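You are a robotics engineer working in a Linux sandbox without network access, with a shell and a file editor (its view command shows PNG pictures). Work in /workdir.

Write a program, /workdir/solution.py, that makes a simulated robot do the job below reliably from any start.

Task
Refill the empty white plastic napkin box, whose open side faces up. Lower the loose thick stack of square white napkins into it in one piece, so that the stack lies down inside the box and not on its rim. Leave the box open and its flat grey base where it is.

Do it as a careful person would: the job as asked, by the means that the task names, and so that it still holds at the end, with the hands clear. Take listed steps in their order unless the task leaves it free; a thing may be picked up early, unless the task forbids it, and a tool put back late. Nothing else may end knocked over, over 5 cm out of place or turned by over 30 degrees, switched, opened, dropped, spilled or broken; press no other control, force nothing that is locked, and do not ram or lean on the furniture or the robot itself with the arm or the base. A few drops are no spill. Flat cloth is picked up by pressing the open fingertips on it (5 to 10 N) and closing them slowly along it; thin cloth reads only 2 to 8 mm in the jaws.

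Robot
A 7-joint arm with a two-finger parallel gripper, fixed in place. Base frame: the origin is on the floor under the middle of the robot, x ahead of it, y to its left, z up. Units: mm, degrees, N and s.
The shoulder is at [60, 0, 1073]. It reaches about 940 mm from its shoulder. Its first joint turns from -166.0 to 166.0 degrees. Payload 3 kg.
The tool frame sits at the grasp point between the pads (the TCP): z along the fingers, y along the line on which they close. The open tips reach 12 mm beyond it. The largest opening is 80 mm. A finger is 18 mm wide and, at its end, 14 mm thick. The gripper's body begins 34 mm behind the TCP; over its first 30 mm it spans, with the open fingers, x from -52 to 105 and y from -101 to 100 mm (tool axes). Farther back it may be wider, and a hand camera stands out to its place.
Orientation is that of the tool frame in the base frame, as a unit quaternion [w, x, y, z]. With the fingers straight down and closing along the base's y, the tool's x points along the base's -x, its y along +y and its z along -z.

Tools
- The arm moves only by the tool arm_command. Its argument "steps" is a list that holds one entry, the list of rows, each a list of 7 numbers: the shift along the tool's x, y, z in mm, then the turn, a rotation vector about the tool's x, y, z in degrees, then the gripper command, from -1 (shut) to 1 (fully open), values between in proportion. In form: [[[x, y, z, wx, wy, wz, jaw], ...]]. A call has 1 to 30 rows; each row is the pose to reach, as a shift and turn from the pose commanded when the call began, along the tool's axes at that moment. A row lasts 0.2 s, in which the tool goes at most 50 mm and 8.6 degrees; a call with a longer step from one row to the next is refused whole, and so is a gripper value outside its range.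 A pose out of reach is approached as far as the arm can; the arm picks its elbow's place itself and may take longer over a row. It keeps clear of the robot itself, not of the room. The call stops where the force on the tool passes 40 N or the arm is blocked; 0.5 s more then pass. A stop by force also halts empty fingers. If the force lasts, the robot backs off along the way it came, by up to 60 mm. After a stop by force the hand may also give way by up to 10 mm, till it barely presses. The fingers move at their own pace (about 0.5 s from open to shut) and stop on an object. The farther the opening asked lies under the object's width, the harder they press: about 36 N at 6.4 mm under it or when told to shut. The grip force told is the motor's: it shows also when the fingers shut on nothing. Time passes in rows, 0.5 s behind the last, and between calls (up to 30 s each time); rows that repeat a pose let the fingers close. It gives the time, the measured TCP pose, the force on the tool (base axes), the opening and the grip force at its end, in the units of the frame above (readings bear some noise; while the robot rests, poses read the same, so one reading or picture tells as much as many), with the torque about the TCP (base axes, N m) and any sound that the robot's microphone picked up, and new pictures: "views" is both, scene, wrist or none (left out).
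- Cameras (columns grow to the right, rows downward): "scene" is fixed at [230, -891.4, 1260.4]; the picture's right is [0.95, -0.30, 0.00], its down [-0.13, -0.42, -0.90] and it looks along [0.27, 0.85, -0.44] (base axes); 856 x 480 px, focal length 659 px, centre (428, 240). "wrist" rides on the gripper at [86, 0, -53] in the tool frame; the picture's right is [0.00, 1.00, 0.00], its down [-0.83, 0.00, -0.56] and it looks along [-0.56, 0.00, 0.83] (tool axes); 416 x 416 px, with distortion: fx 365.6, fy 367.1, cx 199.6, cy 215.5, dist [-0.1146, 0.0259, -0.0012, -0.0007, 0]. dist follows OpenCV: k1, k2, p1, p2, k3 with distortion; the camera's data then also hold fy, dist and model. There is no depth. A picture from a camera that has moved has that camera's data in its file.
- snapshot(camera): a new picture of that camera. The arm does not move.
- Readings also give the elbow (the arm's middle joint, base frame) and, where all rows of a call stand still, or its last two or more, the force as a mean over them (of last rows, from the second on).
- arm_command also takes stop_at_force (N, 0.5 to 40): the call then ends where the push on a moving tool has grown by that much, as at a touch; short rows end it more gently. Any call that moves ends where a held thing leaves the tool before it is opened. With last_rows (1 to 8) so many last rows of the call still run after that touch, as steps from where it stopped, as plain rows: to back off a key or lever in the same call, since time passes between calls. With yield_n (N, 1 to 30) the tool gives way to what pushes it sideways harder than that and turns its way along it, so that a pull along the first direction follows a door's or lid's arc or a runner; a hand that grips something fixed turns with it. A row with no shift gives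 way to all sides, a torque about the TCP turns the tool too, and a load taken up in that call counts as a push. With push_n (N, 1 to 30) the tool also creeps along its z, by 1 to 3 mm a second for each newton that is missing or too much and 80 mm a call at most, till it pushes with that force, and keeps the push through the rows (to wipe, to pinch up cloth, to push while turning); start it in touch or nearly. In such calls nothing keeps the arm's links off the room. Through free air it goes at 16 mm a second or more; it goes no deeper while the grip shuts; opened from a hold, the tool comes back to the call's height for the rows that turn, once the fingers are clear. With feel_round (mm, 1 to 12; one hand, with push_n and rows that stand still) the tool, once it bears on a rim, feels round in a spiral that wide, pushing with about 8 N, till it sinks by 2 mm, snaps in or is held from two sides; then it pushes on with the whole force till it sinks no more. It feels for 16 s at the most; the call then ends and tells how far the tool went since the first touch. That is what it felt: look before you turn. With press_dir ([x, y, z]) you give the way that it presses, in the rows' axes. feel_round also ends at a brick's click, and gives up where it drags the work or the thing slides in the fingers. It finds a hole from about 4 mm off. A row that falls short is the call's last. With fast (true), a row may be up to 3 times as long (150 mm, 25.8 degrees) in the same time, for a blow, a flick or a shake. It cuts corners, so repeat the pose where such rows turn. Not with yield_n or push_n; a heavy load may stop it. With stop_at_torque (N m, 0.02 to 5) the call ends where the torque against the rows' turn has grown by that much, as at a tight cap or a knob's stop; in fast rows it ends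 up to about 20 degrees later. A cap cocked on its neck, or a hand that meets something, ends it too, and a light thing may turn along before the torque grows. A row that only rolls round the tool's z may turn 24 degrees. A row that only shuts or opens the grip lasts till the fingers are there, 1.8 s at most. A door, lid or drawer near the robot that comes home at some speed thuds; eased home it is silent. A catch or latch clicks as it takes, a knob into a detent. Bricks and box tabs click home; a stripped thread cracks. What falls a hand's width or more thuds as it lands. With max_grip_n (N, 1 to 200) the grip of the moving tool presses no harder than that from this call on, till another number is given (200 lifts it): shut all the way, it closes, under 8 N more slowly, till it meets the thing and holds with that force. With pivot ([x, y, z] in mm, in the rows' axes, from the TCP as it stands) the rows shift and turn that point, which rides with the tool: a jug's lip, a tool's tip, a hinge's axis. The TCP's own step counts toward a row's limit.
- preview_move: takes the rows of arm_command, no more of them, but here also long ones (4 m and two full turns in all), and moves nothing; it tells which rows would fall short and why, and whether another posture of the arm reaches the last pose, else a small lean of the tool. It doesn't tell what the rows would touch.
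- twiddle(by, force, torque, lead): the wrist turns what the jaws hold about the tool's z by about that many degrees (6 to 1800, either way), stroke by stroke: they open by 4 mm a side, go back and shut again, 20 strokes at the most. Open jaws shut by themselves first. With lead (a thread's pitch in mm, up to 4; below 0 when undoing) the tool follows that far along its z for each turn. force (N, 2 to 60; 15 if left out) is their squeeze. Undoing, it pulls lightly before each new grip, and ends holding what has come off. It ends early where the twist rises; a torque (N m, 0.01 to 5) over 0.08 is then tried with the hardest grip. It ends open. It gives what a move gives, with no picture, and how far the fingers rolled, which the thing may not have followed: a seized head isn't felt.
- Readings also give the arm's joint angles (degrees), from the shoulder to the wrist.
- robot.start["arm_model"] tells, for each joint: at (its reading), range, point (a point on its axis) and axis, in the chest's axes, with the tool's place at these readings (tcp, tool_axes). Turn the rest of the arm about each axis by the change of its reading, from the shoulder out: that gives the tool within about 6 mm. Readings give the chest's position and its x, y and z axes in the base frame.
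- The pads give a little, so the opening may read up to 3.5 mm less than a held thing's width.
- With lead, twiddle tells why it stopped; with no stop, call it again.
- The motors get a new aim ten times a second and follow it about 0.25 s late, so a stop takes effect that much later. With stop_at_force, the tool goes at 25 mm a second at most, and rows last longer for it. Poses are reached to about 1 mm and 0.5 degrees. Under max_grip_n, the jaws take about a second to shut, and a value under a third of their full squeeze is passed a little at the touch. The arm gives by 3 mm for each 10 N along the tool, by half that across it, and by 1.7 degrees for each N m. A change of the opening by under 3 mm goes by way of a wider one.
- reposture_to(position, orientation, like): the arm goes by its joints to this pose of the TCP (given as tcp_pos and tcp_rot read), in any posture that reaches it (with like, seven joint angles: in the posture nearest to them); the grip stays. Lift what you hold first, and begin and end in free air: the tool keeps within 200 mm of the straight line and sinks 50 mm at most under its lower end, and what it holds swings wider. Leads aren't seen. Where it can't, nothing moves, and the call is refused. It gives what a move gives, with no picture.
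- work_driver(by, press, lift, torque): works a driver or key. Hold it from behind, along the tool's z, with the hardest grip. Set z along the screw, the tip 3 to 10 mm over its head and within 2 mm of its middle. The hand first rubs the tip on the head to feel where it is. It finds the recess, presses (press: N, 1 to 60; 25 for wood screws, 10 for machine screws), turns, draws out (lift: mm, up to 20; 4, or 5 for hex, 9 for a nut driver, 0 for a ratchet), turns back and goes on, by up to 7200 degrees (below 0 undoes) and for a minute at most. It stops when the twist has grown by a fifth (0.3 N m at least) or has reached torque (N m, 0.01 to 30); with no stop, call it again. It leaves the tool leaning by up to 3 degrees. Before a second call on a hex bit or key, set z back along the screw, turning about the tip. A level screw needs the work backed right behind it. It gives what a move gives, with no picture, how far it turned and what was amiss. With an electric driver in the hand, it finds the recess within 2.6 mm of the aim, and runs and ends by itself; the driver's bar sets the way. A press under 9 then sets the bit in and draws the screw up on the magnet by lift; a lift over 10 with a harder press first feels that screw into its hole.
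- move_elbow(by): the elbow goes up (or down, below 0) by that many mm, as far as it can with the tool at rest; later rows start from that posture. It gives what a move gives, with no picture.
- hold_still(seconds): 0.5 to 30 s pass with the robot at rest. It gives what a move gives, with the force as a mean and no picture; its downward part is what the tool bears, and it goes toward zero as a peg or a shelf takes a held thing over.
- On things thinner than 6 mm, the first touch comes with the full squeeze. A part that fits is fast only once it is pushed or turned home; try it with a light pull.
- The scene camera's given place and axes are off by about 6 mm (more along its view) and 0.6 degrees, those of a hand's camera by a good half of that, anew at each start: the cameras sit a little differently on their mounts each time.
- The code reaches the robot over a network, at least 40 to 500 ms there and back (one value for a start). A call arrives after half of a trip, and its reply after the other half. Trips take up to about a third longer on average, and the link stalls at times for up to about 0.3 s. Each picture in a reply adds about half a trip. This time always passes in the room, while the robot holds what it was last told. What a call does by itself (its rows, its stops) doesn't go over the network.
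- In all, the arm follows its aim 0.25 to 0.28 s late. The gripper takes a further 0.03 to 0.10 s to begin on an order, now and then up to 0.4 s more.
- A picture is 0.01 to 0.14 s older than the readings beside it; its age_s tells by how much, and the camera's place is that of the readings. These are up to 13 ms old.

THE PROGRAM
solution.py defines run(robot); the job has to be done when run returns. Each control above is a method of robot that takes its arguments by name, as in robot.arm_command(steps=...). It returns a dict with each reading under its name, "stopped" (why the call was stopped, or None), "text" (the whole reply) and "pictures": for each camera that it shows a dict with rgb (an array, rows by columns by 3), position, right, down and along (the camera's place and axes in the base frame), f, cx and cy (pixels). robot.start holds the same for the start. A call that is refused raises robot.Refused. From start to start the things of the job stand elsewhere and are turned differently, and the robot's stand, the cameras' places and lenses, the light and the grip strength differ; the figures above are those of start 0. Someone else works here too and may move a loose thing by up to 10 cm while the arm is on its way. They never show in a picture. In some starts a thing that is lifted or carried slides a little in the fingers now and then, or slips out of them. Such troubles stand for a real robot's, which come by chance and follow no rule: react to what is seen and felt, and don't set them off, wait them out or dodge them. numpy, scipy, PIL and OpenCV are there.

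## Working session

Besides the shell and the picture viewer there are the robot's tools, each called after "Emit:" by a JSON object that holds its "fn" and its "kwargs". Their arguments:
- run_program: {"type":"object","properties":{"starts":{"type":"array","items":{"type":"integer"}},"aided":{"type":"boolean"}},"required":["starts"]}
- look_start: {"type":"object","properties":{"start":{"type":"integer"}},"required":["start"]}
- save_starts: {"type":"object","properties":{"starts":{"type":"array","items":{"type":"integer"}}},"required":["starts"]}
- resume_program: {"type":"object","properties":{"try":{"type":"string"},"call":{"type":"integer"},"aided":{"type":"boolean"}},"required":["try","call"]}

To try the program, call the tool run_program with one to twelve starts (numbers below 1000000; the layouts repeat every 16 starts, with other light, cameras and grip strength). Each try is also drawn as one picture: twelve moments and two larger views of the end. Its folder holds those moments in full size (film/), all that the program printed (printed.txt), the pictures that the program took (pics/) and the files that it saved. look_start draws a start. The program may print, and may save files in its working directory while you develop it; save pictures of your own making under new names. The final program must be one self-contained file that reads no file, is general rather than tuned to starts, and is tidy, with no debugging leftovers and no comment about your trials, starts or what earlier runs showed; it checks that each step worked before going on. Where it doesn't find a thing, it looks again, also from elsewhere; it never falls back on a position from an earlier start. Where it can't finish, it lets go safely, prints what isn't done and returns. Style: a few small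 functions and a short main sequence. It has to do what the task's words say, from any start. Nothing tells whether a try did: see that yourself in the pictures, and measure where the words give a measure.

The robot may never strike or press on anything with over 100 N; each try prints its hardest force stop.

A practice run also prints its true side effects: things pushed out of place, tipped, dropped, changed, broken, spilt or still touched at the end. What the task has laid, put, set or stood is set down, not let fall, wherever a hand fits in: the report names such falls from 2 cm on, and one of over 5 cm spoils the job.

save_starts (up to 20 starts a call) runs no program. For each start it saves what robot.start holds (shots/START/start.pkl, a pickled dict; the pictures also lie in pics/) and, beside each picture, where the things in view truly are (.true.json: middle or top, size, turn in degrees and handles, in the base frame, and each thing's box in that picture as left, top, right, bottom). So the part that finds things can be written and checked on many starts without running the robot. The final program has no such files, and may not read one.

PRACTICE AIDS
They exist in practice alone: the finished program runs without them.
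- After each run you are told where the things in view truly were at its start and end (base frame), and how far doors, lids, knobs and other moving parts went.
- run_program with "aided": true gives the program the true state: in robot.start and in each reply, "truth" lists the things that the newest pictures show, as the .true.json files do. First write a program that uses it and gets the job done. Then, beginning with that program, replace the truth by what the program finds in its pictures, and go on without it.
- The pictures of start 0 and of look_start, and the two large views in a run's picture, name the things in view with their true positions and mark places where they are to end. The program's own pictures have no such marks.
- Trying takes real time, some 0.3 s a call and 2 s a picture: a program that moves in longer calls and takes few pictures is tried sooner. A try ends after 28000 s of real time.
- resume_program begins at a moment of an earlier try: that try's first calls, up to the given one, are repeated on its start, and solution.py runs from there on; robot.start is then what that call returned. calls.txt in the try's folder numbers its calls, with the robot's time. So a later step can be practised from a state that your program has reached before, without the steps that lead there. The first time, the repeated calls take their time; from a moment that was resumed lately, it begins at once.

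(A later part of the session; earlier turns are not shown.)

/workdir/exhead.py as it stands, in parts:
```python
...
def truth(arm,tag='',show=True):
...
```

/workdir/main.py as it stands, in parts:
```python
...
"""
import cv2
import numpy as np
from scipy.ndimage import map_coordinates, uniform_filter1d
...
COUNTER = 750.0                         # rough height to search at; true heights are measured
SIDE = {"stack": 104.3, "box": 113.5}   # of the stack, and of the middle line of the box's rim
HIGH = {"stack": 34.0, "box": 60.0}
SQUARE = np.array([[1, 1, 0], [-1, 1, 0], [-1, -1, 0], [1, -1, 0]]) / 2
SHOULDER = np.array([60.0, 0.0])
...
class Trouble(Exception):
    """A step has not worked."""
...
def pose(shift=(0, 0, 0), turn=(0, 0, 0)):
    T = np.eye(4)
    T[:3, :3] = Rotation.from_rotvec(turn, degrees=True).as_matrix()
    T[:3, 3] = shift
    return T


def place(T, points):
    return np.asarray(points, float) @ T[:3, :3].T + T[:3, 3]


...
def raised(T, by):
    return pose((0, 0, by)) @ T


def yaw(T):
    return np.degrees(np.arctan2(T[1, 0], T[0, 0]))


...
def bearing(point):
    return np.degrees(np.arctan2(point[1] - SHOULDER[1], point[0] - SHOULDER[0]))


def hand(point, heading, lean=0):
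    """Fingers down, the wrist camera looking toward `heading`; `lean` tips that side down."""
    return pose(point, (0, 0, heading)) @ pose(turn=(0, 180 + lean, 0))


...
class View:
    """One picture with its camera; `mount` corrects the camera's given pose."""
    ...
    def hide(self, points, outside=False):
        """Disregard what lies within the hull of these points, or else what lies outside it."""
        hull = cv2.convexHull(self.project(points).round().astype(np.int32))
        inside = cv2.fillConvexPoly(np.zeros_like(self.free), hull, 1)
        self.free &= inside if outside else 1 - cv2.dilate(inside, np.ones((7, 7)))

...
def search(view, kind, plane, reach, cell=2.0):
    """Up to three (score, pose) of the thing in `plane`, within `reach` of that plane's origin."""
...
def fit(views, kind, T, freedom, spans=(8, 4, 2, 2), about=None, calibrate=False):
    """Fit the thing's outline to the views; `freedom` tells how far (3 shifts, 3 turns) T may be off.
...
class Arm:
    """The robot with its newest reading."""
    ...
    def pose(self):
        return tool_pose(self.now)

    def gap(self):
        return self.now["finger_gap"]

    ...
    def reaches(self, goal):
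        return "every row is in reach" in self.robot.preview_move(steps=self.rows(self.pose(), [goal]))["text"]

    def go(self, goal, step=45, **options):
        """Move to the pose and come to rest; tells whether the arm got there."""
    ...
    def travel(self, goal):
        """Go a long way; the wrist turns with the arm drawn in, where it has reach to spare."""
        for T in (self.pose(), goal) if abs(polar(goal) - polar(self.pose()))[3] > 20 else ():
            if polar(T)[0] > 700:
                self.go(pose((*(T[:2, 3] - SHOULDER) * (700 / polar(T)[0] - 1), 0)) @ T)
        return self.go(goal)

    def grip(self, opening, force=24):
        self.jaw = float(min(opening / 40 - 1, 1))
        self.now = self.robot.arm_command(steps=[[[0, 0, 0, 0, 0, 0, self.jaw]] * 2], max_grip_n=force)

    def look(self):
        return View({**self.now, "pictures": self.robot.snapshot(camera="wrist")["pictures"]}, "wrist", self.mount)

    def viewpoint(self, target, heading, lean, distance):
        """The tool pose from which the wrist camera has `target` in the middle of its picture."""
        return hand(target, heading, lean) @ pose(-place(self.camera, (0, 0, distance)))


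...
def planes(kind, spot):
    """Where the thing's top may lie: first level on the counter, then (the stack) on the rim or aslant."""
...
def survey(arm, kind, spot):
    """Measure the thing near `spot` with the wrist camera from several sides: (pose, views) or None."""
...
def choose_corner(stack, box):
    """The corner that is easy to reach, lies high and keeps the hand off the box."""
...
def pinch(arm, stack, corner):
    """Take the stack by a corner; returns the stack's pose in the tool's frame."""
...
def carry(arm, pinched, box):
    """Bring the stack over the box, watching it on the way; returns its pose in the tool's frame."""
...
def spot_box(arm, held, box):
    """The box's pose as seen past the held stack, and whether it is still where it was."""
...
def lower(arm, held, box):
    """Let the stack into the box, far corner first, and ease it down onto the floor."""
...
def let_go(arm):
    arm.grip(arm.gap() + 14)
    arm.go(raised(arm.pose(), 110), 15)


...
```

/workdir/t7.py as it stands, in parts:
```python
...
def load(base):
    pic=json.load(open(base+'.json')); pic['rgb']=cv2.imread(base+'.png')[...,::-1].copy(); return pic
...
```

```bash
cd /workdir && cat -n main.py | sed -n 290,600p; echo ------; cat devtail.py; echo -----; cat exhead.py
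```

```text
   290	
   291	    def reaches(self, goal):
   292	        return "every row is in reach" in self.robot.preview_move(steps=self.rows(self.pose(), [goal]))["text"]
   293	
   294	    def go(self, goal, step=45, **options):
   295	        """Move to the pose and come to rest; tells whether the arm got there."""
   296	        start = self.pose()
   297	        poses = path(start, goal, step) + [goal]
   298	        for part in (poses[i:i + 20] for i in range(0, len(poses), 20)):
   299	            self.now = self.robot.arm_command(steps=self.rows(start, part), **options)
   300	            start = part[-1]
   301	            if self.now["stopped"] or np.linalg.norm(between(start, self.pose())[:3, 3]) > 6:
   302	                return False
   303	        return True
   304	
   305	    def must_go(self, goal, step=45, **options):
   306	        if not self.go(goal, step, **options):
   307	            raise Trouble(f"the arm did not get there: {self.now['stopped'] or 'out of reach'}")
   308	
   309	    def settle(self, goal, step, **options):
   310	        """Go there and then make good what the arm has missed."""
   311	        for _ in range(4):
   312	            self.must_go(goal, step, **options)
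   313	            if np.linalg.norm(between(goal, self.pose())[:3, 3]) < 1:
   314	                break
   315	
   316	    def travel(self, goal):
   317	        """Go a long way; the wrist turns with the arm drawn in, where it has reach to spare."""
   318	        for T in (self.pose(), goal) if abs(polar(goal) - polar(self.pose()))[3] > 20 else ():
   319	            if polar(T)[0] > 700:
   320	                self.go(pose((*(T[:2, 3] - SHOULDER) * (700 / polar(T)[0] - 1), 0)) @ T)
   321	        return self.go(goal)
   322	
   323	    def grip(self, opening, force=24):
   324	        self.jaw = float(min(opening / 40 - 1, 1))
   325	        self.now = self.robot.arm_command(steps=[[[0, 0, 0, 0, 0, 0, self.jaw]] * 2], max_grip_n=force)
   326	
   327	    def look(self):
   328	        return View({**self.now, "pictures": self.robot.snapshot(camera="wrist")["pictures"]}, "wrist", self.mount)
   329	
   330	    def viewpoint(self, target, heading, lean, distance):
   331	        """The tool pose from which the wrist camera has `target` in the middle of its picture."""
   332	        return hand(target, heading, lean) @ pose(-place(self.camera, (0, 0, distance)))
   333	
   334	
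   335	# ---------------------------------------------------------------- finding
   336	
   337	def planes(kind, spot):
   338	    """Where the thing's top may lie: first level on the counter, then (the stack) on the rim or aslant."""
   339	    top = pose((*spot[:2], COUNTER + HIGH[kind]))
   340	    yield [top]
   341	    if kind == "stack":
   342	        yield [raised(top, HIGH["box"])] + [raised(top, 35) @ pose(turn=(angle * np.cos(a), angle * np.sin(a), 0))
   343	                                            for angle in (15, 30) for a in np.arange(8) * np.pi / 4]
   344	
   345	
   346	def survey(arm, kind, spot):
   347	    """Measure the thing near `spot` with the wrist camera from several sides: (pose, views) or None."""
   348	    arm.travel(arm.viewpoint((*spot[:2], COUNTER + HIGH[kind]), bearing(spot) + 130, 25, 320))
   349	    views = [arm.look()]
   350	    for group in planes(kind, spot):
   351	        score, T = max((hit for plane in group for hit in search(views[0], kind, plane, 130)),
   352	                       key=lambda hit: hit[0], default=(0, None))
   353	        if score > 0.6:
   354	            break
   355	    else:
   356	        return None
   357	    for turn, lean, distance in ((130, 25, 220), (20, -10, 230), (-50, 25, 260)):
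   358	        goal = arm.viewpoint(T[:3, 3], bearing(T[:, 3]) + turn, lean, distance)
   359	        if arm.reaches(goal) and arm.travel(goal):
   360	            views.append(arm.look())
   361	    lean = 5 if kind == "stack" else 0.01
   362	    T, share = fit(views, kind, T, (20, 20, 15, lean, lean, 5), calibrate=True)
   363	    if share < 0.7:
   364	        return None
   365	    arm.mount = views[0].mount
   366	    return T, views
   367	
   368	
   369	def find(arm, kind, *likely):
   370	    """Survey the `likely` places, then those where the scene camera shows the like of the thing."""
   371	    def spots():
   372	        yield from (T[:3, 3] for T in likely if T is not None)
   373	        for _ in range(2):
   374	            arm.travel(arm.home)
   375	            view = View(arm.robot.snapshot(camera="scene"), "scene")
   376	            yield from (T[:3, 3] for _, T in search(view, kind, pose((400, 0, COUNTER + HIGH[kind])), 900))
   377	
   378	    return next(filter(None, (survey(arm, kind, spot) for spot in spots())), (None, []))
   379	
   380	
   381	def filled(arm, box):
   382	    """Whether the top of the stack shows through the box's opening, level and as low as it can lie."""
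   383	    box, views = survey(arm, "box", box[:3, 3]) or (None, None)
   384	    if box is None:
   385	        return False
   386	    for view in views:
   387	        view.hide(place(box, SQUARE * (SIDE["box"] - 5)), outside=True)
   388	    lying = raised(box, HIGH["stack"] + 2 - HIGH["box"])
   389	    stack, share = fit(views, "stack", lying, (3, 3, 6, 3, 3, 3), spans=(6, 3, 2, 2))
   390	    return share > 0.6 and tilt(stack) < 10 and abs(stack[2, 3] - lying[2, 3]) < 9
   391	
   392	
   393	# ---------------------------------------------------------------- the job
   394	
   395	def pinch_pose(stack, corner):
   396	    return stack @ hand((0, 0, -PINCH_DOWN), 45 + 90 * corner) @ pose((PINCH_OUT, 0, 0))
   397	
   398	
   399	def choose_corner(stack, box):
   400	    """The corner that is easy to reach, lies high and keeps the hand off the box."""
   401	    def cost(corner):
   402	        T = pinch_pose(stack, corner)
   403	        crowding = max(215 - np.linalg.norm(place(T, (26, 0, 0))[:2] - box[:2, 3]), 0)
   404	        return abs(polar(T)[3] - 10) + 2 * crowding - 10 * T[2, 3]
   405	    return min(range(4), key=cost)
   406	
   407	
   408	def pinch(arm, stack, corner):
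   409	    """Take the stack by a corner; returns the stack's pose in the tool's frame."""
   410	    arm.grip(54)
   411	    for height in (110, 30):
   412	        arm.must_go(pinch_pose(stack, corner) @ pose((0, 0, -height)))
   413	        seen, share = fit([arm.look()], "stack", stack, (3, 3, 0.3, 0.1, 0.1, 2), spans=(6, 3, 2))
   414	        if share < 0.5:
   415	            raise Trouble("the stack is no longer where it was")
   416	        if height > 100:
   417	            stack = seen
   418	    arm.settle(pinch_pose(stack, corner), 5, stop_at_force=5)
   419	    arm.grip(0, force=7)        # a soft first touch centres the corner instead of squeezing it out
   420	    arm.grip(0)
   421	    if not GOOD_GAP[0] < arm.gap() < GOOD_GAP[1]:
   422	        raise Trouble("the corner is not well pinched")
   423	    return pose((-1, 0, 0), (0, 4, 0)) @ between(pinch_pose(stack, corner), stack)
   424	
   425	
   426	def check_hold(arm, view, held):
   427	    """The stack's pose in the tool's frame as it hangs now, if it is still fit to go in."""
   428	    def contrast(T):
   429	        seen = edge_points(view, "stack", T, 1.5)[3]
   430	        return np.minimum(seen, 0.3).sum() / max(len(seen), 12)
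   431	
   432	    tool = arm.pose()
   433	    likeliest = max((tool @ pose(turn=(0, sag, 0)) @ held for sag in range(-3, 60, 3)), key=contrast)
   434	    stack, share = fit([view], "stack", likeliest, (1.5, 0.7, 1, 1, 4, 4), spans=(6, 3, 2, 2), about=tool)
   435	    held = between(tool, stack)
   436	    if not GOOD_GAP[0] < arm.gap() < GOOD_GAP[1] or tilt(held) > 13 or share < 0.4:
   437	        raise Trouble("the stack has slipped in the fingers")
   438	    return held
   439	
   440	
   441	def over_box(box, held, lean=0):
   442	    """The tool pose that centres the held stack in the box, the fingertips just over the rim."""
   443	    heading = bearing(box[:, 3]) + (yaw(box) - bearing(box[:, 3])) % 90 - 45
   444	    T = hand((0, 0, 0), heading, lean)
   445	    T = pose(turn=(0, 0, (yaw(box) - yaw(T @ held) + 45) % 90 - 45)) @ T
   446	    middle = place(T @ held, (0, 0, -HIGH["stack"] / 2))
   447	    tips = place(T, [(-9, 0, 12), (9, 0, 12)])[:, 2].min()
   448	    return pose(box[:3, 3] - [*middle[:2], tips - 2]) @ T
   449	
   450	
   451	def carry(arm, pinched, box):
   452	    """Bring the stack over the box, watching it on the way; returns its pose in the tool's frame."""
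   453	    arm.must_go(arm.pose() @ pose((0, 0, -30)), 10)
   454	    held = check_hold(arm, arm.look(), pinched)
   455	    arm.must_go(raised(arm.pose(), max(box[2, 3] + CARRY - arm.pose()[2, 3], 0)), 15)
   456	    goal = raised(over_box(box, held, min(best_lean(arm, held, box), 0)), CARRY - 14)
   457	    for T in path(arm.pose(), goal, 20)[::-7][::-1]:
   458	        arm.must_go(T, 21)
   459	        held = check_hold(arm, arm.look(), pinched)
   460	    return held
   461	
   462	
   463	def best_lean(arm, held, box):
   464	    for lean in range(12, -21, -4):
   465	        if arm.reaches(over_box(box, held, lean)):
   466	            return lean
   467	    raise Trouble("the box is out of reach")
   468	
   469	
   470	def spot_box(arm, held, box):
   471	    """The box's pose as seen past the held stack, and whether it is still where it was."""
   472	    view = arm.look()
   473	    view.hide(corners(arm.pose() @ held))
   474	    seen, share = fit([view], "box", box, (4, 4, 0.3, 0.01, 0.01, 3), spans=(6, 3, 2, 2))
   475	    if share > 0.7:
   476	        return seen, True
   477	    arm.must_go(raised(arm.pose(), 150), 20)
   478	    view = arm.look()
   479	    view.hide(corners(arm.pose() @ held))
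   480	    for score, T in search(view, "box", pose(box[:3, 3]), 130):
   481	        seen, share = fit([view], "box", T, (9, 9, 0.3, 0.01, 0.01, 4))
   482	        if share > 0.7:
   483	            return seen, False
   484	    raise Trouble("the box is no longer where it was")
   485	
   486	
   487	def lower(arm, held, box):
   488	    """Let the stack into the box, far corner first, and ease it down onto the floor."""
   489	    lean = best_lean(arm, held, box)
   490	    upright = over_box(box, held, min(lean, 0))
   491	    arm.settle(raised(upright, 30), 10)
   492	    arm.go(raised(upright, 9), 3, stop_at_force=4)
   493	    arm.go(over_box(box, held, lean), 1.5, stop_at_force=4)
   494	    for force in (12, 6):
   495	        arm.grip(0, force)
   496	
   497	
   498	def put_back(arm, taken):
   499	    """Lay the stack down where it was taken; coming in aslant lays it flat even if it hangs."""
   500	    arm.go(raised(arm.pose(), 60), 20)
   501	    arm.go(raised(taken @ pose((-65, 0, 0)), 130), 20)
   502	    arm.go(raised(taken, 2), 5, stop_at_force=10)
   503	
   504	
   505	def let_go(arm):
   506	    arm.grip(arm.gap() + 14)
   507	    arm.go(raised(arm.pose(), 110), 15)
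   508	
   509	
   510	def transfer(arm, stack, box):
   511	    """One go at moving the stack into the box; ends with an empty hand. Returns the box's pose."""
   512	    corner = choose_corner(stack, box)
   513	    lifted = False
   514	    try:
   515	        pinched = pinch(arm, stack, corner)
   516	        lifted = True
   517	        for _ in range(3):
   518	            held = carry(arm, pinched, box)
   519	            box, unmoved = spot_box(arm, held, box)
   520	            if unmoved:
   521	                lower(arm, held, box)
   522	                return box
   523	        raise Trouble("the box does not stay in its place")
   524	    except (Trouble, arm.robot.Refused) as trouble:
   525	        print(f"Starting over: {trouble}.")
   526	        if lifted and arm.gap() > 5:
   527	            put_back(arm, pinch_pose(stack, corner))
   528	        return box
   529	    finally:
   530	        let_go(arm)
   531	
   532	
   533	def run(robot):
   534	    arm, stack, box = Arm(robot), None, None
   535	    for _ in range(4):
   536	        stack, _ = find(arm, "stack", box, stack)
   537	        box, _ = find(arm, "box", box)
   538	        if box is None or stack is None:
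   539	            break
   540	        box = transfer(arm, stack, box)
   541	        if filled(arm, box):
   542	            print("The stack lies in the box.")
   543	            return
   544	    print("Not done: the stack does not lie in the box.")
------


# ================= development recorder
import pickle as _pk, sys as _sys
_LOG=[]
class _Proxy:
    def __init__(s,r): s._r=r; s.start=r.start; s.Refused=r.Refused; _LOG.append(('call','start',{},dict(r.start),''))
    def __getattr__(s,n):
        f=getattr(s._r,n)
        def g(**kw):
            fr=_sys._getframe(1); names=[]
            while fr and len(names)<5: names.append(fr.f_code.co_name); fr=fr.f_back
            r=f(**kw); _LOG.append(('call',n,kw,dict(r),'<'.join(names))); return r
        return g
def _wrap(name):
    f=globals()[name]
    def g(*a,**k):
        r=f(*a,**k); rr=r[0] if name=='survey' and r else r
        _LOG.append(('fn',name,[x for x in a if isinstance(x,(str,np.ndarray,int,float))],rr,[x.mount for x in a if isinstance(x,Arm)]+[x[0].mount for x in a if isinstance(x,list)])); return r
    globals()[name]=g
for _n in ('fit','survey','pinch','check_hold','carry','filled'): _wrap(_n)
_run=run
def run(robot):
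    try: _run(_Proxy(robot))
    finally: _pk.dump(_LOG,open('log.pkl','wb'))
-----


# ================= experiment
np.set_printoptions(precision=1,suppress=True,linewidth=170)
def xarm(robot):
    st=dict(robot.start); st['pictures']=robot.snapshot(camera='wrist')['pictures']
    class R:
        start=st
        def __getattr__(s,n): return getattr(robot,n)
    a=Arm(R()); a.jaw=-1.0 if st['finger_force']>1 else st['finger_gap']/40-1
    return a
def truth(arm,tag='',show=True):
    t={}
    for cam in ('scene','wrist'):
        for x in arm.robot.snapshot(camera=cam).get('truth') or []:
            if 'centre' in x: t[x['name']]=x
    s,b=t.get('napkin stack'),t.get('napkin box')
    if show: print(tag,'tcp',arm.pose()[:3,3],'F',arm.now['wrist_force'],'stack',s and s['centre'],'box',b and (b['centre'],b['yaw']),arm.now['stopped'])
    return s,b
```

View /workdir/start0/pics/000_scene.png

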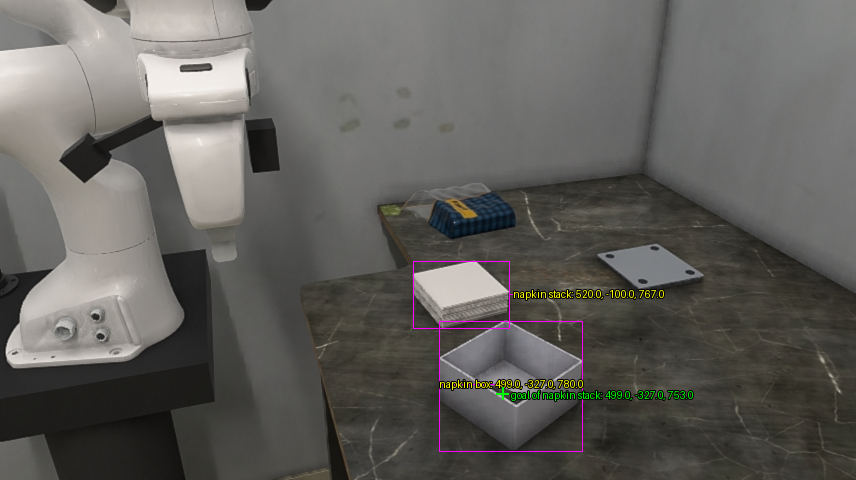

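```bash
cd /workdir && ls; cat t9.py | head -60; echo ----; cat summ.py; echo ----; cat t7.py | head -30; python3 - <<'E'
import json,glob,numpy as np
for s in range(16):
    fs=glob.glob(f'shots/{s}/**/*scene*.true.json',recursive=True)
    if not fs: continue
    t=json.load(open(fs[0]))
    t=t if isinstance(t,list) else t.get('things',t)
    out=[]
    for x in t:
        if x['name'] in('napkin stack','napkin box'):
            c=x['centre']; out.append((x['name'][7:],round(np.hypot(c[0]-60,c[1])),round(np.degrees(np.arctan2(c[1],c[0]-60)))))
    print(s,out)
E
```

```text
__pycache__
an.py
devtail.py
drift.py
exhead.py
fill.py
held.py
lib.py
main.py
mont.py
moved.py
pics
pics.py
runs
shots
show.py
solution.py
start0
summ.py
t2.py
t3.py
t4.py
t5.py
t6.py
t7.py
t8.py
t9.py
t_fit.py
t_scene.py
vis.py
from fill import *
from scipy.optimize import differential_evolution
import time
def state(d):
    L=pickle.load(open(d+'/log.pkl','rb')); rs=[]; tr={}
    for e in L:
        if e[0]=='call':
            upd(tr,e[3])
            if e[1] in('arm_command','start'): now=e[3]
            if e[1]=='snapshot' and e[4].startswith('look<_run'): rs.append({**now,'pictures':e[3]['pictures']})
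    return rs,L[-1][2][0],L[-1][2][1],tr
def state5():
    C=[e for e in pickle.load(open('runs/012_start5/log.pkl','rb'))]; rs=[]; n=-1; tr={}
    for e in C:
        if e[0]=='call':
            n+=1
            if n<98: upd(tr,e[3])
            if e[1] in('arm_command','start'): now=e[3]
            if n in(88,91,96): rs.append({**now,'pictures':e[3]['pictures']})
        elif n==52 and e[1]=='fit': box=e[3][0]; mount=e[4][0]
    return rs,box,mount,tr
def block_in(views,box,seed=0):
    grid=np.stack(np.meshgrid(*[np.linspace(-.48,.48,n) for n in (6,6,3)]),-1).reshape(-1,3)*[SIDE['stack'],SIDE['stack'],HIGH['stack']]
    whites=[np.percentile(v.sample(place(box,grid))[0],90) for v in views]
    def turn(x): return Rotation.from_rotvec(x[...,3:]*[1,1,0],degrees=True)*Rotation.from_rotvec(x[...,3:]*[0,0,1],degrees=True)
    def cost(x):
        pts=np.einsum('nij,mj->nmi',turn(x.T).as_matrix(),grid)+x.T[:,None,:3]
        total=0
        for v,white in zip(views,whites):
            grey,seen=v.sample(place(box,pts))
            eye=place(np.linalg.inv(box),v.eye()); cross=pts+(eye-pts)*(pts[...,2:]/(pts[...,2:]-eye[2]))
            hidden=(pts[...,2]<0)&(abs(pts[...,:2]).max(-1)<58)&(abs(cross[...,:2]).max(-1)>55)
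            total=total+np.where(seen&~hidden,np.clip((grey/white-0.62)*5,-1,1),0.4).mean(1)
        return -total+(pts[...,2]<-60).mean(1)*10
    r=differential_evolution(cost,[(-110,110),(-110,110),(-45,30),(-70,70),(-70,70),(-50,50)],popsize=25,maxiter=150,tol=1e-3,seed=seed,vectorized=True,updating='deferred',polish=False)
    return box@pose(r.x[:3],turn(r.x).as_rotvec(degrees=True))@pose((0,0,17)),r.fun/len(views)
if __name__=='__main__':
  ims=[]
  for s in (1,3,6,7,14,15,5):
    rs,box,mount,tr=state(f'runs/014_start{s}') if s!=5 else state5(); vs=[View(x,'wrist',mount) for x in rs]
    box,sh=fit(vs,'box',box,(10,10,1,.01,.01,5))
    for seed in (0,1):
        t=time.time(); T,f=block_in(vs,box,seed); print(s,f'{f:.2f} {time.time()-t:.1f}s',err('stack',T,tr),end=' -> ')
        T,sh=fit(vs,'stack',T,(6,6,6,5,5,5)); print(err('stack',T,tr),f'{sh:.2f}')
    ims+=[overlay(v,'stack',T,x['pictures']['wrist']['rgb'],sc=1) for v,x in list(zip(vs,rs))[1:3]]
  sheet(ims,4,.95)
----
from show import *
for d in sorted(glob.glob('runs/'+sys.argv[1]+'*')):
    L=pickle.load(open(d+'/log.pkl','rb')); o=[]; last=None
    for e in L:
        if e[0]=='call':
            if e[1] in('arm_command','start'):
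                now=e[3]
                if 'lower' in e[4]: o.append(f"L{now['finger_gap']:.0f}"+('!' if now['stopped'] else ''))
        elif e[1]=='fit':
            last=e
            if e[2][0]=='box' or e[3][1]<.8: o.append(f"{e[2][0][0]}{e[3][1]:.2f}")
        elif e[1]=='check_hold':
            c=place(e[3],(0,0,-17)); o.append(f"{now['finger_gap']:.1f}({c[0]:.0f},{c[1]:.0f},{c[2]:.0f})")
        elif e[1]=='filled': o.append(f"F={e[3]} z{last[3][0][2,3]:.0f} t{tilt(last[3][0]):.0f} s{last[3][1]:.2f}")
    print(d[9:],' '.join(o))
----
from show import *
import main,json,time
ST={0:(520,-100),1:(438,368),2:(438,368),3:(368,368),4:(332,-474),5:(403,332),6:(438,368),7:(403,332),8:(438,368),9:(438,438),10:(570,-100),11:(438,368),12:(403,403),13:(438,438),14:(368,368),15:(520,-100)}
BX={0:(499,-327),1:(580,167),2:(730,362),3:(582,263),4:(393,-781),5:(803,146),6:(643,289),7:(564,232),8:(561,218),9:(704,498),10:(503,-389),11:(681,343),12:(618,335),13:(717,359),14:(511,114),15:(356,-251)}
def load(base):
    pic=json.load(open(base+'.json')); pic['rgb']=cv2.imread(base+'.png')[...,::-1].copy(); return pic
if __name__=='__main__':
  seen=set()
  for d in sorted(glob.glob('runs/*_start*'))+sorted(glob.glob('shots/*')):
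    s=int(d.split('start')[-1].split('/')[-1])
    if s in seen or d.startswith(('runs/013','runs/009')): continue
    try: v=View({'pictures':{'scene':load(d+'/pics/000_scene')}},'scene')
    except Exception: continue
    seen.add(s); o=f'{s:4d}'
    for kind,tr in (('box',BX[s%16]),):
        r=search(v,kind,pose((400,0,COUNTER+HIGH[kind])),900)
        o+=''.join(f" {sc:.2f}{'' if np.linalg.norm(T[:2,3]-tr[:2])<55 else 'x'}" for sc,T in r)
    print(o.ljust(24),end='\n' if len(seen)%5==0 else '')Traceback (most recent call last):
  File "<stdin>", line 10, in <module>
KeyError: 'centre'
```

```bash
cd /workdir && cp main.py main_v17.py && python3 - <<'E'
s=open('main.py').read()
a=s.index('def survey(arm, kind, spot):'); b=s.index('# ---------------------------------------------------------------- the job')
s=s[:a]+'''def survey(arm, kind, spot):
    """Measure the thing near `spot` with the wrist camera from several sides: (pose, views) or None."""
    arm.travel(arm.viewpoint((*spot[:2], COUNTER + HIGH[kind]), bearing(spot) + 130, 25, 320))
    views = [arm.look()]
    for group in planes(kind, spot):
        score, T = max((hit for plane in group for hit in search(views[0], kind, plane, 130)),
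                       key=lambda hit: hit[0], default=(0, None))
        if score > 0.6:
            break
    else:
        return None
    for turn, lean, distance in ((130, 25, 220), (20, -10, 230), (-50, 25, 260)):
        goal = arm.viewpoint(T[:3, 3], bearing(T[:, 3]) + turn, lean, distance)
        if arm.reaches(goal) and arm.travel(goal):
            views.append(arm.look())
    lean = 5 if kind == "stack" else 0.01
    T, share = fit(views, kind, T, (20, 20, 15, lean, lean, 5), calibrate=True)
    if share < 0.7:
        return None
    arm.mount = views[0].mount
    return T, views


def sightings(arm, kind):
    """Poses where the like of the thing shows: to the scene camera, then to the wrist camera all round."""
    level = COUNTER + HIGH[kind]
    arm.travel(arm.home)
    view = View(arm.robot.snapshot(camera="scene"), "scene")
    yield from (T for _, T in search(view, kind, pose((400, 0, level)), 900))
    for round_by in range(-60, 61, 30):
        middle = pose((*SHOULDER, level), (0, 0, round_by)) @ pose((600, 0, 0))
        arm.travel(arm.viewpoint(middle[:3, 3], round_by, -25, 480))
        yield from (T for score, T in search(arm.look(), kind, middle, 330) if score > 0.6)


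def find(arm, kind, *likely):
    """The thing's pose and the views of it, from the `likely` poses or from wherever it is sighted."""
    for T in chain(likely, sightings(arm, kind)):
        found = T is not None and survey(arm, kind, T[:3, 3])
        if found:
            return found
    raise Trouble(f"the {kind} is not in sight")


def filled(box, views):
    """Whether the top of the stack shows through the box's opening, level and as low as it can lie."""
    for view in views:
        view.hide(place(box, SQUARE * (SIDE["box"] - 5)), outside=True)
    lying = raised(box, HIGH["stack"] + 2 - HIGH["box"])
    stack, share = fit(views, "stack", lying, (2, 2, 6, 0.01, 0.01, 2), spans=(5, 3, 2))
    return share > 0.5 and abs(stack[2, 3] - lying[2, 3]) < 5


'''+s[b:]
s=s.replace('import cv2\nimport numpy','from itertools import chain\n\nimport cv2\nimport numpy')
open('main.py','w').write(s)
E
cat > ex_nudge.py <<'E'

import random
def stroke(arm,box,side,x):
    W=box@pose(turn=(0,0,90*side))
    heading=bearing(box[:,3])+(yaw(W)-bearing(box[:,3])+80)%180-80
    at=lambda out,up: hand(place(W,(out,0,up+12)),heading)
    if not arm.reaches(at(85,4)): print('   side',side,'unreachable'); return
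    arm.travel(at(85,90))
    ok=arm.go(at(85,x),5,stop_at_force=3)
    ok2=arm.go(at(55,3),3,stop_at_force=6)
    F=arm.now['wrist_force']
    arm.go(raised(at(62,3),90),15)
    truth(arm,f'   side {side} {ok} {ok2} {F}')
def run(robot):
    arm=Arm(robot); rnd=random.Random(float(robot.start['wrist_force'][0])+float(robot.start['tcp_pos'][0]))
    stack,_=find(arm,'stack'); box,_=find(arm,'box')
    pinched=pinch(arm,stack,choose_corner(stack,box))
    held=carry(arm,pinched,box); box,_=spot_box(arm,held,box)
    a=rnd.uniform(0,360); r=rnd.uniform(8,12)
    print('offset',round(a),round(r,1))
    try: lower(arm,held,pose((r*np.cos(np.radians(a+bearing(box[:,3]))),r*np.sin(np.radians(a+bearing(box[:,3]))),0))@box)
    except Trouble as t: print(t)
    print('gap',arm.gap())
    let_go(arm)
    s,b=truth(arm,'after entry')
    if s and s['centre'][2]<772: return
    views=[]
    for turn, lean, distance in ((130, 25, 220), (20, -10, 230), (-50, 25, 260)):
        goal = arm.viewpoint(box[:3, 3], bearing(box[:, 3]) + turn, lean, distance)
        if arm.reaches(goal) and arm.travel(goal): views.append(arm.look())
    box,sh=fit(views,'box',box,(10,10,1,.01,.01,5)); print('box refit',box[:3,3],yaw(box),sh)
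    arm.grip(50)
    for side in range(4): stroke(arm,box,side,30)
E
cat main.py exhead.py ex_nudge.py devtail.py | sed "s/,'filled'): _wrap/): _wrap/" > solution.py; python3 -c "import solution"
```

```text
(no output)
```

Emit:
{"fn": "run_program", "kwargs": {"starts": [0,1,2,3,5,6,7,8,10,11,12,14], "aided": true}}

```text
start 0: the program ran to its end; ended at 132 s after 92 calls; force stops 0; side effects: none; picture: runs/018_start0/film.png
truly, at the start (base frame, mm): napkin stack middle [520.0, -100.0, 767.0]; napkin box top [499.0, -327.0, 753.0], turned -65.0 degrees; napkin box middle [499.0, -327.0, 780.0], turned -65.0 degrees
truly, at the end (base frame, mm): napkin stack middle [498.0, -333.0, 769.0]; napkin box top [500.0, -329.0, 753.0], turned -64.0 degrees; napkin box middle [500.0, -329.0, 780.0], turned -64.0 degrees
offset 271 9.9
gap 29.1
after entry tcp [ 431.9 -314.5  945.7] F [0.7, -0.6, 0.1] stack [496.0, -333.0, 795.0] box ([499.0, -328.0, 780.0], -64.0) None
box refit [ 499.4 -327.6  809.3] 25.624200911019468 0.7777777777777778
   side 0 True True [0.0, -0.2, 0.4] tcp [ 555.5 -300.   915.7] F [0.1, -0.7, 0.9] stack [496.0, -333.0, 795.0] box ([499.0, -328.0, 780.0], -64.0) None
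   side 1 True True [-0.6, -0.7, 0.2] tcp [ 473.  -271.7  915.5] F [-0.1, -0.3, -0.5] stack [498.0, -334.0, 795.0] box ([500.0, -329.0, 780.0], -64.0) None
   side 2 True True [-0.2, -0.4, 0.8] tcp [ 441.3 -353.5  914.7] F [-0.2, -0.3, -0.4] stack [498.0, -333.0, 769.0] box ([500.0, -329.0, 780.0], -64.0) None
   side 3 True True [1.0, -0.2, 0.1] tcp [ 525.  -383.7  913.5] F [-0.1, 0.4, -0.6] stack [498.0, -333.0, 769.0] box ([500.0, -329.0, 780.0], -64.0) None

start 1: the program ran to its end; ended at 129 s after 95 calls; force stops 0; side effects: none; picture: runs/018_start1/film.png
truly, at the start (base frame, mm): napkin stack middle [438.0, 368.0, 767.0]
truly, at the end (base frame, mm): napkin stack middle [578.0, 168.0, 769.0]; napkin box top [580.0, 168.0, 753.0], turned -98.0 degrees; napkin box middle [580.0, 168.0, 780.0], turned -98.0 degrees
offset 101 8.5
gap 29.1
after entry tcp [526.3 135.3 946.5] F [0.3, -0.9, -0.7] stack [577.0, 172.0, 795.0] box ([580.0, 168.0, 780.0], -98.0) None
box refit [579.6 168.4 809.7] 81.95604858264096 0.6388888888888888
   side 0 True True [0.0, 0.7, 0.8] tcp [587.9 228.3 914.6] F [-0.3, 0.1, 0.8] stack [578.0, 168.0, 769.0] box ([580.0, 168.0, 780.0], -98.0) None
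   side 1 True True [0.1, -0.1, 0.0] tcp [517.1 176.9 913.9] F [0.5, 0.1, -0.1] stack [578.0, 168.0, 769.0] box ([580.0, 168.0, 780.0], -98.0) None
   side 2 True True [-0.5, 0.8, -0.5] tcp [571.3 106.2 914.7] F [-0.4, 0.2, 1.1] stack [578.0, 168.0, 769.0] box ([580.0, 168.0, 780.0], -98.0) None
   side 3 True True [-0.3, 0.2, -0.3] tcp [641.4 159.  915.1] F [-0.2, -0.1, 0.2] stack [578.0, 168.0, 769.0] box ([580.0, 168.0, 780.0], -98.0) None

start 2: the program ran to its end; ended at 154 s after 94 calls; force stops 0; side effects: none; picture: runs/018_start2/film.png
truly, at the start (base frame, mm): napkin stack middle [438.0, 368.0, 767.0]
truly, at the end (base frame, mm): napkin stack middle [750.0, 362.0, 769.0]; napkin box top [746.0, 364.0, 753.0], turned -145.0 degrees; napkin box middle [746.0, 364.0, 780.0], turned -145.0 degrees; napkin box base middle [666.0, 596.0, 757.0], turned -43.0 degrees
offset 317 8.3
gap 8.6
after entry tcp [679.4 367.7 935.7] F [0.1, -0.1, 0.3] stack [751.0, 354.0, 797.0] box ([744.0, 363.0, 780.0], -146.0) None
box refit [744.  362.4 809.8] 33.61261517939217 0.6111111111111112
   side 0 unreachable
   side 1 True True [0.1, -0.3, -0.8] tcp [710.1 413.6 914.6] F [0.4, -1.1, -0.4] stack [751.0, 354.0, 797.0] box ([744.0, 363.0, 780.0], -146.0) None
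   side 2 True True [-0.1, -0.2, 0.4] tcp [691.1 326.7 916. ] F [0.4, -0.1, -0.3] stack [754.0, 357.0, 796.0] box ([746.0, 364.0, 780.0], -145.0) None
   side 3 True True [0.0, -0.2, 0.1] tcp [778.8 310.2 914.3] F [0.4, 0.3, -0.1] stack [750.0, 362.0, 769.0] box ([746.0, 364.0, 780.0], -145.0) None

start 3: the program ran to its end; ended at 131 s after 94 calls; force stops 0; side effects: none; picture: runs/018_start3/film.png
truly, at the start (base frame, mm): napkin stack middle [368.0, 368.0, 767.0]; napkin wrapper middle [247.0, 655.0, 769.0]
truly, at the end (base frame, mm): napkin stack middle [575.0, 252.0, 769.0]; napkin box top [579.0, 254.0, 753.0], turned 58.0 degrees; napkin box middle [579.0, 254.0, 780.0], turned 58.0 degrees; napkin box base middle [596.0, 596.0, 757.0], turned -43.0 degrees; full napkin box middle [983.0, 7.0, 785.0], turned -37.0 degrees; full napkin box base middle [983.0, 7.0, 757.0], turned -37.0 degrees
offset 176 11.3
gap 29.9
after entry tcp [509.6 247.8 947.2] F [-0.6, -0.3, -0.1] stack [585.0, 262.0, 821.0] box ([582.0, 262.0, 780.0], 55.0) None
box refit [581.6 262.7 809.5] 54.96560784680904 0.5352112676056338
   side 0 True True [0.0, 0.2, -0.5] tcp [617.7 314.1 913.5] F [-0.8, 0.2, -1.1] stack [575.0, 252.0, 769.0] box ([579.0, 254.0, 780.0], 58.0) None
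   side 1 True True [0.5, 0.4, 0.2] tcp [530.3 298.8 914.6] F [1.4, 1.3, -0.1] stack [575.0, 252.0, 769.0] box ([579.0, 254.0, 780.0], 58.0) None
   side 2 True True [0.0, 0.1, -0.4] tcp [546.3 212.4 913.4] F [0.3, -0.6, 1.1] stack [575.0, 252.0, 769.0] box ([579.0, 254.0, 780.0], 58.0) None
   side 3 True True [0.2, -0.5, 0.3] tcp [632.9 227.2 914.8] F [0.2, 0.3, -0.4] stack [575.0, 252.0, 769.0] box ([579.0, 254.0, 780.0], 58.0) None

start 5: the program ran to its end; ended at 153 s after 89 calls; force stops 0; side effects: none; picture: runs/018_start5/film.png
truly, at the start (base frame, mm): napkin stack middle [403.0, 332.0, 767.0]; napkin wrapper middle [283.0, 619.0, 769.0]
truly, at the end (base frame, mm): napkin stack middle [820.0, 159.0, 826.0]; napkin box top [803.0, 149.0, 753.0], turned 155.0 degrees; napkin box middle [803.0, 149.0, 780.0], turned 155.0 degrees; standing paper napkin middle [1018.0, -29.0, 840.0]; full napkin box middle [1018.0, -28.0, 785.0], turned -37.0 degrees; full napkin box base middle [1018.0, -28.0, 757.0], turned -37.0 degrees; salt shaker middle [1146.0, 156.0, 794.0], turned -45.0 degrees; pepper shaker middle [1202.0, 113.0, 794.0], turned -45.0 degrees
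offset 66 10.1
gap 19.7
after entry tcp [752.8 133.5 935.8] F [0.3, 0.9, 0.6] stack [820.0, 159.0, 826.0] box ([803.0, 149.0, 780.0], 155.0) None
box refit [803.1 148.6 809.7] 64.59497235556783 0.4507042253521127
   side 0 unreachable
   side 1 True True [0.0, 0.3, -1.2] tcp [747.8 175.2 915.5] F [0.0, -0.6, 0.4] stack [820.0, 159.0, 826.0] box ([803.0, 149.0, 780.0], 155.0) None
   side 2 True True [-0.1, 0.1, 0.1] tcp [776.9  92.7 913.1] F [-0.5, 0.1, 0.6] stack [820.0, 159.0, 826.0] box ([803.0, 149.0, 780.0], 155.0) None
   side 3 unreachable

start 6: the program ran to its end; ended at 136 s after 99 calls; force stops 0; side effects: none; picture: runs/018_start6/film.png
truly, at the start (base frame, mm): napkin stack middle [438.0, 368.0, 767.0]; napkin box top [643.0, 289.0, 753.0], turned 138.0 degrees; napkin box middle [643.0, 289.0, 780.0], turned 138.0 degrees
truly, at the end (base frame, mm): napkin stack middle [654.0, 294.0, 769.0]; napkin box top [652.0, 292.0, 753.0], turned 134.0 degrees; napkin box middle [652.0, 292.0, 780.0], turned 134.0 degrees; napkin box base middle [666.0, 596.0, 757.0], turned -43.0 degrees; full napkin box middle [1054.0, 7.0, 785.0], turned -37.0 degrees
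offset 25 10.9
gap 23.2
after entry tcp [593.7 293.1 934.4] F [0.0, 0.8, 0.1] stack [657.0, 297.0, 796.0] box ([652.0, 292.0, 780.0], 134.0) None
box refit [651.9 291.7 809.2] 44.17056214960528 0.6388888888888888
   side 0 True True [-1.0, -0.7, -0.3] tcp [696.9 334.9 914.2] F [-0.6, 0.0, 0.3] stack [654.0, 294.0, 769.0] box ([652.0, 292.0, 780.0], 134.0) None
   side 1 True True [-0.9, 0.3, -0.2] tcp [609.5 337.1 914.1] F [0.3, -0.6, 0.9] stack [654.0, 294.0, 769.0] box ([652.0, 292.0, 780.0], 134.0) None
   side 2 True True [0.1, -0.6, -0.2] tcp [607.6 248.2 914. ] F [0.5, 0.6, -0.8] stack [654.0, 294.0, 769.0] box ([652.0, 292.0, 780.0], 134.0) None
   side 3 True True [-0.1, 0.2, -0.7] tcp [695.8 247.7 913.1] F [-0.6, -0.1, 0.8] stack [654.0, 294.0, 769.0] box ([652.0, 292.0, 780.0], 134.0) None

start 7: the program ran to its end; ended at 128 s after 95 calls; force stops 0; side effects: none; picture: runs/018_start7/film.png
truly, at the start (base frame, mm): napkin stack middle [403.0, 332.0, 767.0]; napkin box top [564.0, 232.0, 753.0], turned -32.0 degrees; napkin box middle [564.0, 232.0, 780.0], turned -32.0 degrees
truly, at the end (base frame, mm): napkin stack middle [561.0, 231.0, 769.0]; napkin box top [564.0, 232.0, 753.0], turned -32.0 degrees; napkin box middle [564.0, 232.0, 780.0], turned -32.0 degrees; napkin box base middle [631.0, 560.0, 757.0], turned -43.0 degrees
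offset 104 9.4
gap 29.9
after entry tcp [497.1 226.7 948. ] F [0.5, -0.8, 0.2] stack [561.0, 237.0, 795.0] box ([564.0, 232.0, 780.0], -32.0) None
box refit [564.8 232.1 809. ] 58.479577249866104 0.7222222222222222
   side 0 True True [-0.9, -0.7, 2.9] tcp [596.8 285.3 915.8] F [0.2, -0.6, 0.0] stack [561.0, 231.0, 769.0] box ([564.0, 232.0, 780.0], -32.0) None
   side 1 True True [0.3, -0.2, -0.8] tcp [512.9 264.3 914.3] F [-0.3, -0.6, 0.7] stack [561.0, 231.0, 769.0] box ([564.0, 232.0, 780.0], -32.0) None
   side 2 True True [0.1, 0.0, -0.1] tcp [532.1 180.3 914.3] F [-0.2, 0.8, 0.5] stack [561.0, 231.0, 769.0] box ([564.0, 232.0, 780.0], -32.0) None
   side 3 True True [0.5, 0.2, -0.9] tcp [618.3 198.6 914.9] F [-0.6, 0.1, 0.6] stack [561.0, 231.0, 769.0] box ([564.0, 232.0, 780.0], -32.0) None

start 8: the program ran to its end; ended at 129 s after 95 calls; force stops 0; side effects: none; picture: runs/018_start8/film.png
truly, at the start (base frame, mm): napkin stack middle [438.0, 368.0, 767.0]; napkin box top [561.0, 218.0, 753.0], turned 34.0 degrees; napkin box middle [561.0, 218.0, 780.0], turned 34.0 degrees
truly, at the end (base frame, mm): napkin stack middle [557.0, 217.0, 769.0]; napkin box top [560.0, 217.0, 753.0], turned 35.0 degrees; napkin box middle [560.0, 217.0, 780.0], turned 35.0 degrees
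offset 116 8.3
gap 29.4
after entry tcp [494.3 235.7 946.8] F [0.6, -0.1, 0.9] stack [560.0, 222.0, 795.0] box ([561.0, 218.0, 780.0], 34.0) None
box refit [560.9 218.3 809.5] 33.49822842765338 0.75
   side 0 True True [-0.2, 0.2, 0.3] tcp [613.2 253.3 915. ] F [0.4, 0.2, -0.7] stack [557.0, 217.0, 769.0] box ([560.0, 217.0, 780.0], 35.0) None
   side 1 True True [0.0, -0.4, 0.1] tcp [525.4 270.1 915.2] F [-0.5, -0.7, -0.2] stack [557.0, 217.0, 769.0] box ([560.0, 217.0, 780.0], 35.0) None
   side 2 True True [-0.1, -0.4, -0.2] tcp [508.6 184.8 915.4] F [-0.4, 0.3, 0.0] stack [557.0, 217.0, 769.0] box ([560.0, 217.0, 780.0], 35.0) None
   side 3 True True [-0.8, 0.0, -0.4] tcp [595.1 166.4 914.5] F [-0.3, -0.7, -0.4] stack [557.0, 217.0, 769.0] box ([560.0, 217.0, 780.0], 35.0) None

start 10: the program ran to its end; ended at 138 s after 94 calls; force stops 0; side effects: none; picture: runs/018_start10/film.png
truly, at the start (base frame, mm): napkin stack middle [570.0, -100.0, 767.0]; napkin box top [503.0, -389.0, 753.0], turned 83.0 degrees; napkin box middle [503.0, -389.0, 780.0], turned 83.0 degrees
truly, at the end (base frame, mm): napkin stack middle [512.0, -404.0, 769.0]; napkin box top [510.0, -401.0, 753.0], turned 82.0 degrees; napkin box middle [510.0, -401.0, 780.0], turned 82.0 degrees
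offset 328 10.5
gap 24.7
after entry tcp [ 471.8 -353.3  934. ] F [-1.1, -0.4, -0.7] stack [510.0, -405.0, 795.0] box ([507.0, -401.0, 780.0], 81.0) None
box refit [ 509.9 -385.1  809.6] 81.50663886260944 0.3472222222222222
   side 0 True True [-0.4, -0.4, 0.8] tcp [ 518.7 -323.2  913.2] F [0.0, 0.1, 0.5] stack [510.0, -405.0, 795.0] box ([507.0, -401.0, 780.0], 81.0) None
   side 1 True True [0.9, 0.2, 0.1] tcp [ 448.2 -375.3  916.1] F [-1.2, 0.3, -0.4] stack [512.0, -404.0, 769.0] box ([510.0, -401.0, 780.0], 82.0) None
   side 2 True True [0.2, -0.4, 0.3] tcp [ 500.2 -446.6  914.8] F [-0.4, 1.5, 0.1] stack [512.0, -404.0, 769.0] box ([510.0, -401.0, 780.0], 82.0) None
   side 3 True True [-1.3, -0.3, 0.4] tcp [ 570.8 -395.9  915.2] F [-0.3, -0.2, -0.8] stack [512.0, -404.0, 769.0] box ([510.0, -401.0, 780.0], 82.0) None

start 11: the program ran to its end; ended at 151 s after 105 calls; force stops 0; side effects: none; picture: runs/018_start11/film.png
truly, at the start (base frame, mm): napkin stack middle [438.0, 368.0, 767.0]; napkin box top [681.0, 343.0, 753.0], turned 27.0 degrees; napkin wrapper middle [318.0, 655.0, 769.0]; napkin box middle [681.0, 343.0, 780.0], turned 27.0 degrees
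truly, at the end (base frame, mm): napkin stack middle [679.0, 337.0, 769.0]; napkin box top [681.0, 341.0, 753.0], turned 28.0 degrees; napkin box middle [681.0, 341.0, 780.0], turned 28.0 degrees; napkin box base middle [666.0, 596.0, 757.0], turned -43.0 degrees
offset 179 11.7
gap 29.5
after entry tcp [650.4 277.2 946.2] F [0.6, 0.5, 0.4] stack [674.0, 342.0, 795.0] box ([681.0, 343.0, 780.0], 27.0) None
box refit [680.9 342.6 809.7] 26.75575820921754 0.75
   side 0 True True [0.2, -0.3, -0.1] tcp [736.8 371.2 914.5] F [0.1, 0.0, 0.2] stack [674.0, 342.0, 795.0] box ([681.0, 343.0, 780.0], 27.0) None
   side 1 True True [-0.6, 0.1, 0.0] tcp [652.6 397.4 914.9] F [-0.2, 0.7, 0.5] stack [679.0, 337.0, 769.0] box ([681.0, 341.0, 780.0], 28.0) None
   side 2 True True [0.0, -0.6, 0.5] tcp [625.2 314.2 914.5] F [-1.1, 0.0, -0.2] stack [679.0, 337.0, 769.0] box ([681.0, 341.0, 780.0], 28.0) None
   side 3 True True [0.8, 0.0, -0.4] tcp [709.  286.7 914.6] F [0.3, -0.3, -0.2] stack [679.0, 337.0, 769.0] box ([681.0, 341.0, 780.0], 28.0) None

start 12: the program ran to its end; ended at 166 s after 97 calls; force stops 0; side effects: none; picture: runs/018_start12/film.png
truly, at the start (base frame, mm): napkin stack middle [403.0, 403.0, 767.0]; napkin box top [618.0, 335.0, 753.0], turned -147.0 degrees; napkin wrapper middle [282.0, 690.0, 769.0]
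truly, at the end (base frame, mm): napkin stack middle [634.0, 334.0, 769.0]; napkin box top [630.0, 335.0, 753.0], turned -149.0 degrees; napkin box middle [630.0, 335.0, 780.0], turned -149.0 degrees; napkin box base middle [631.0, 631.0, 757.0], turned -43.0 degrees; standing paper napkin middle [1018.0, 42.0, 840.0]
offset 275 11.8
gap 6.6
after entry tcp [568.5 340.  935.2] F [0.3, 0.5, -0.2] stack [639.0, 321.0, 798.0] box ([629.0, 334.0, 780.0], -149.0) None
box refit [628.7 333.8 809.6] 31.311440534350748 0.5972222222222222
   side 0 True True [-0.6, 0.7, 0.1] tcp [682.2 366.2 914.7] F [0.6, 0.5, 0.6] stack [631.0, 320.0, 797.0] box ([627.0, 333.0, 780.0], -150.0) None
   side 1 True True [0.2, 0.3, -0.1] tcp [596.  386.3 914.2] F [-0.6, -0.4, 0.0] stack [631.0, 320.0, 797.0] box ([627.0, 333.0, 780.0], -150.0) None
   side 2 True True [0.0, -0.5, 0.2] tcp [577.4 302.5 915. ] F [0.0, 0.1, -0.4] stack [637.0, 329.0, 796.0] box ([630.0, 335.0, 780.0], -149.0) None
   side 3 True True [-0.1, -0.1, 0.0] tcp [660.9 280.3 914.9] F [-0.3, 0.2, 0.5] stack [634.0, 334.0, 769.0] box ([630.0, 335.0, 780.0], -149.0) None

start 14: the program ran to its end; ended at 149 s after 94 calls; force stops 0; side effects: none; picture: runs/018_start14/film.png
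truly, at the start (base frame, mm): napkin stack middle [368.0, 368.0, 767.0]; napkin box top [511.0, 114.0, 753.0], turned 48.0 degrees; napkin box middle [511.0, 114.0, 780.0], turned 48.0 degrees
truly, at the end (base frame, mm): napkin stack middle [506.0, 115.0, 769.0]; napkin box top [508.0, 112.0, 753.0], turned 43.0 degrees; napkin box middle [508.0, 112.0, 780.0], turned 43.0 degrees; standing paper napkin middle [982.0, 6.0, 840.0]; full napkin box middle [983.0, 7.0, 785.0], turned -37.0 degrees
offset 85 10.2
gap 29.0
after entry tcp [449.1 121.  946.5] F [0.8, -0.4, -0.1] stack [514.0, 113.0, 820.0] box ([514.0, 116.0, 780.0], 46.0) None
box refit [514.4 115.5 808.8] 46.37299773428741 0.5
   side 0 True True [0.4, 1.0, 0.1] tcp [557.7 161.8 914.3] F [0.1, -0.4, -0.5] stack [506.0, 115.0, 769.0] box ([508.0, 112.0, 780.0], 43.0) None
   side 1 True True [0.1, 0.2, -0.2] tcp [468.7 159.1 913.7] F [-0.6, 0.0, 0.1] stack [506.0, 115.0, 769.0] box ([508.0, 112.0, 780.0], 43.0) None
   side 2 True True [-1.1, -0.2, -0.3] tcp [472.8  69.5 913.9] F [0.7, -0.5, -0.4] stack [506.0, 115.0, 769.0] box ([508.0, 112.0, 780.0], 43.0) None
   side 3 True True [0.0, 0.4, -1.0] tcp [559.9  71.7 913.4] F [0.0, 0.4, 0.0] stack [506.0, 115.0, 769.0] box ([508.0, 112.0, 780.0], 43.0) None
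```

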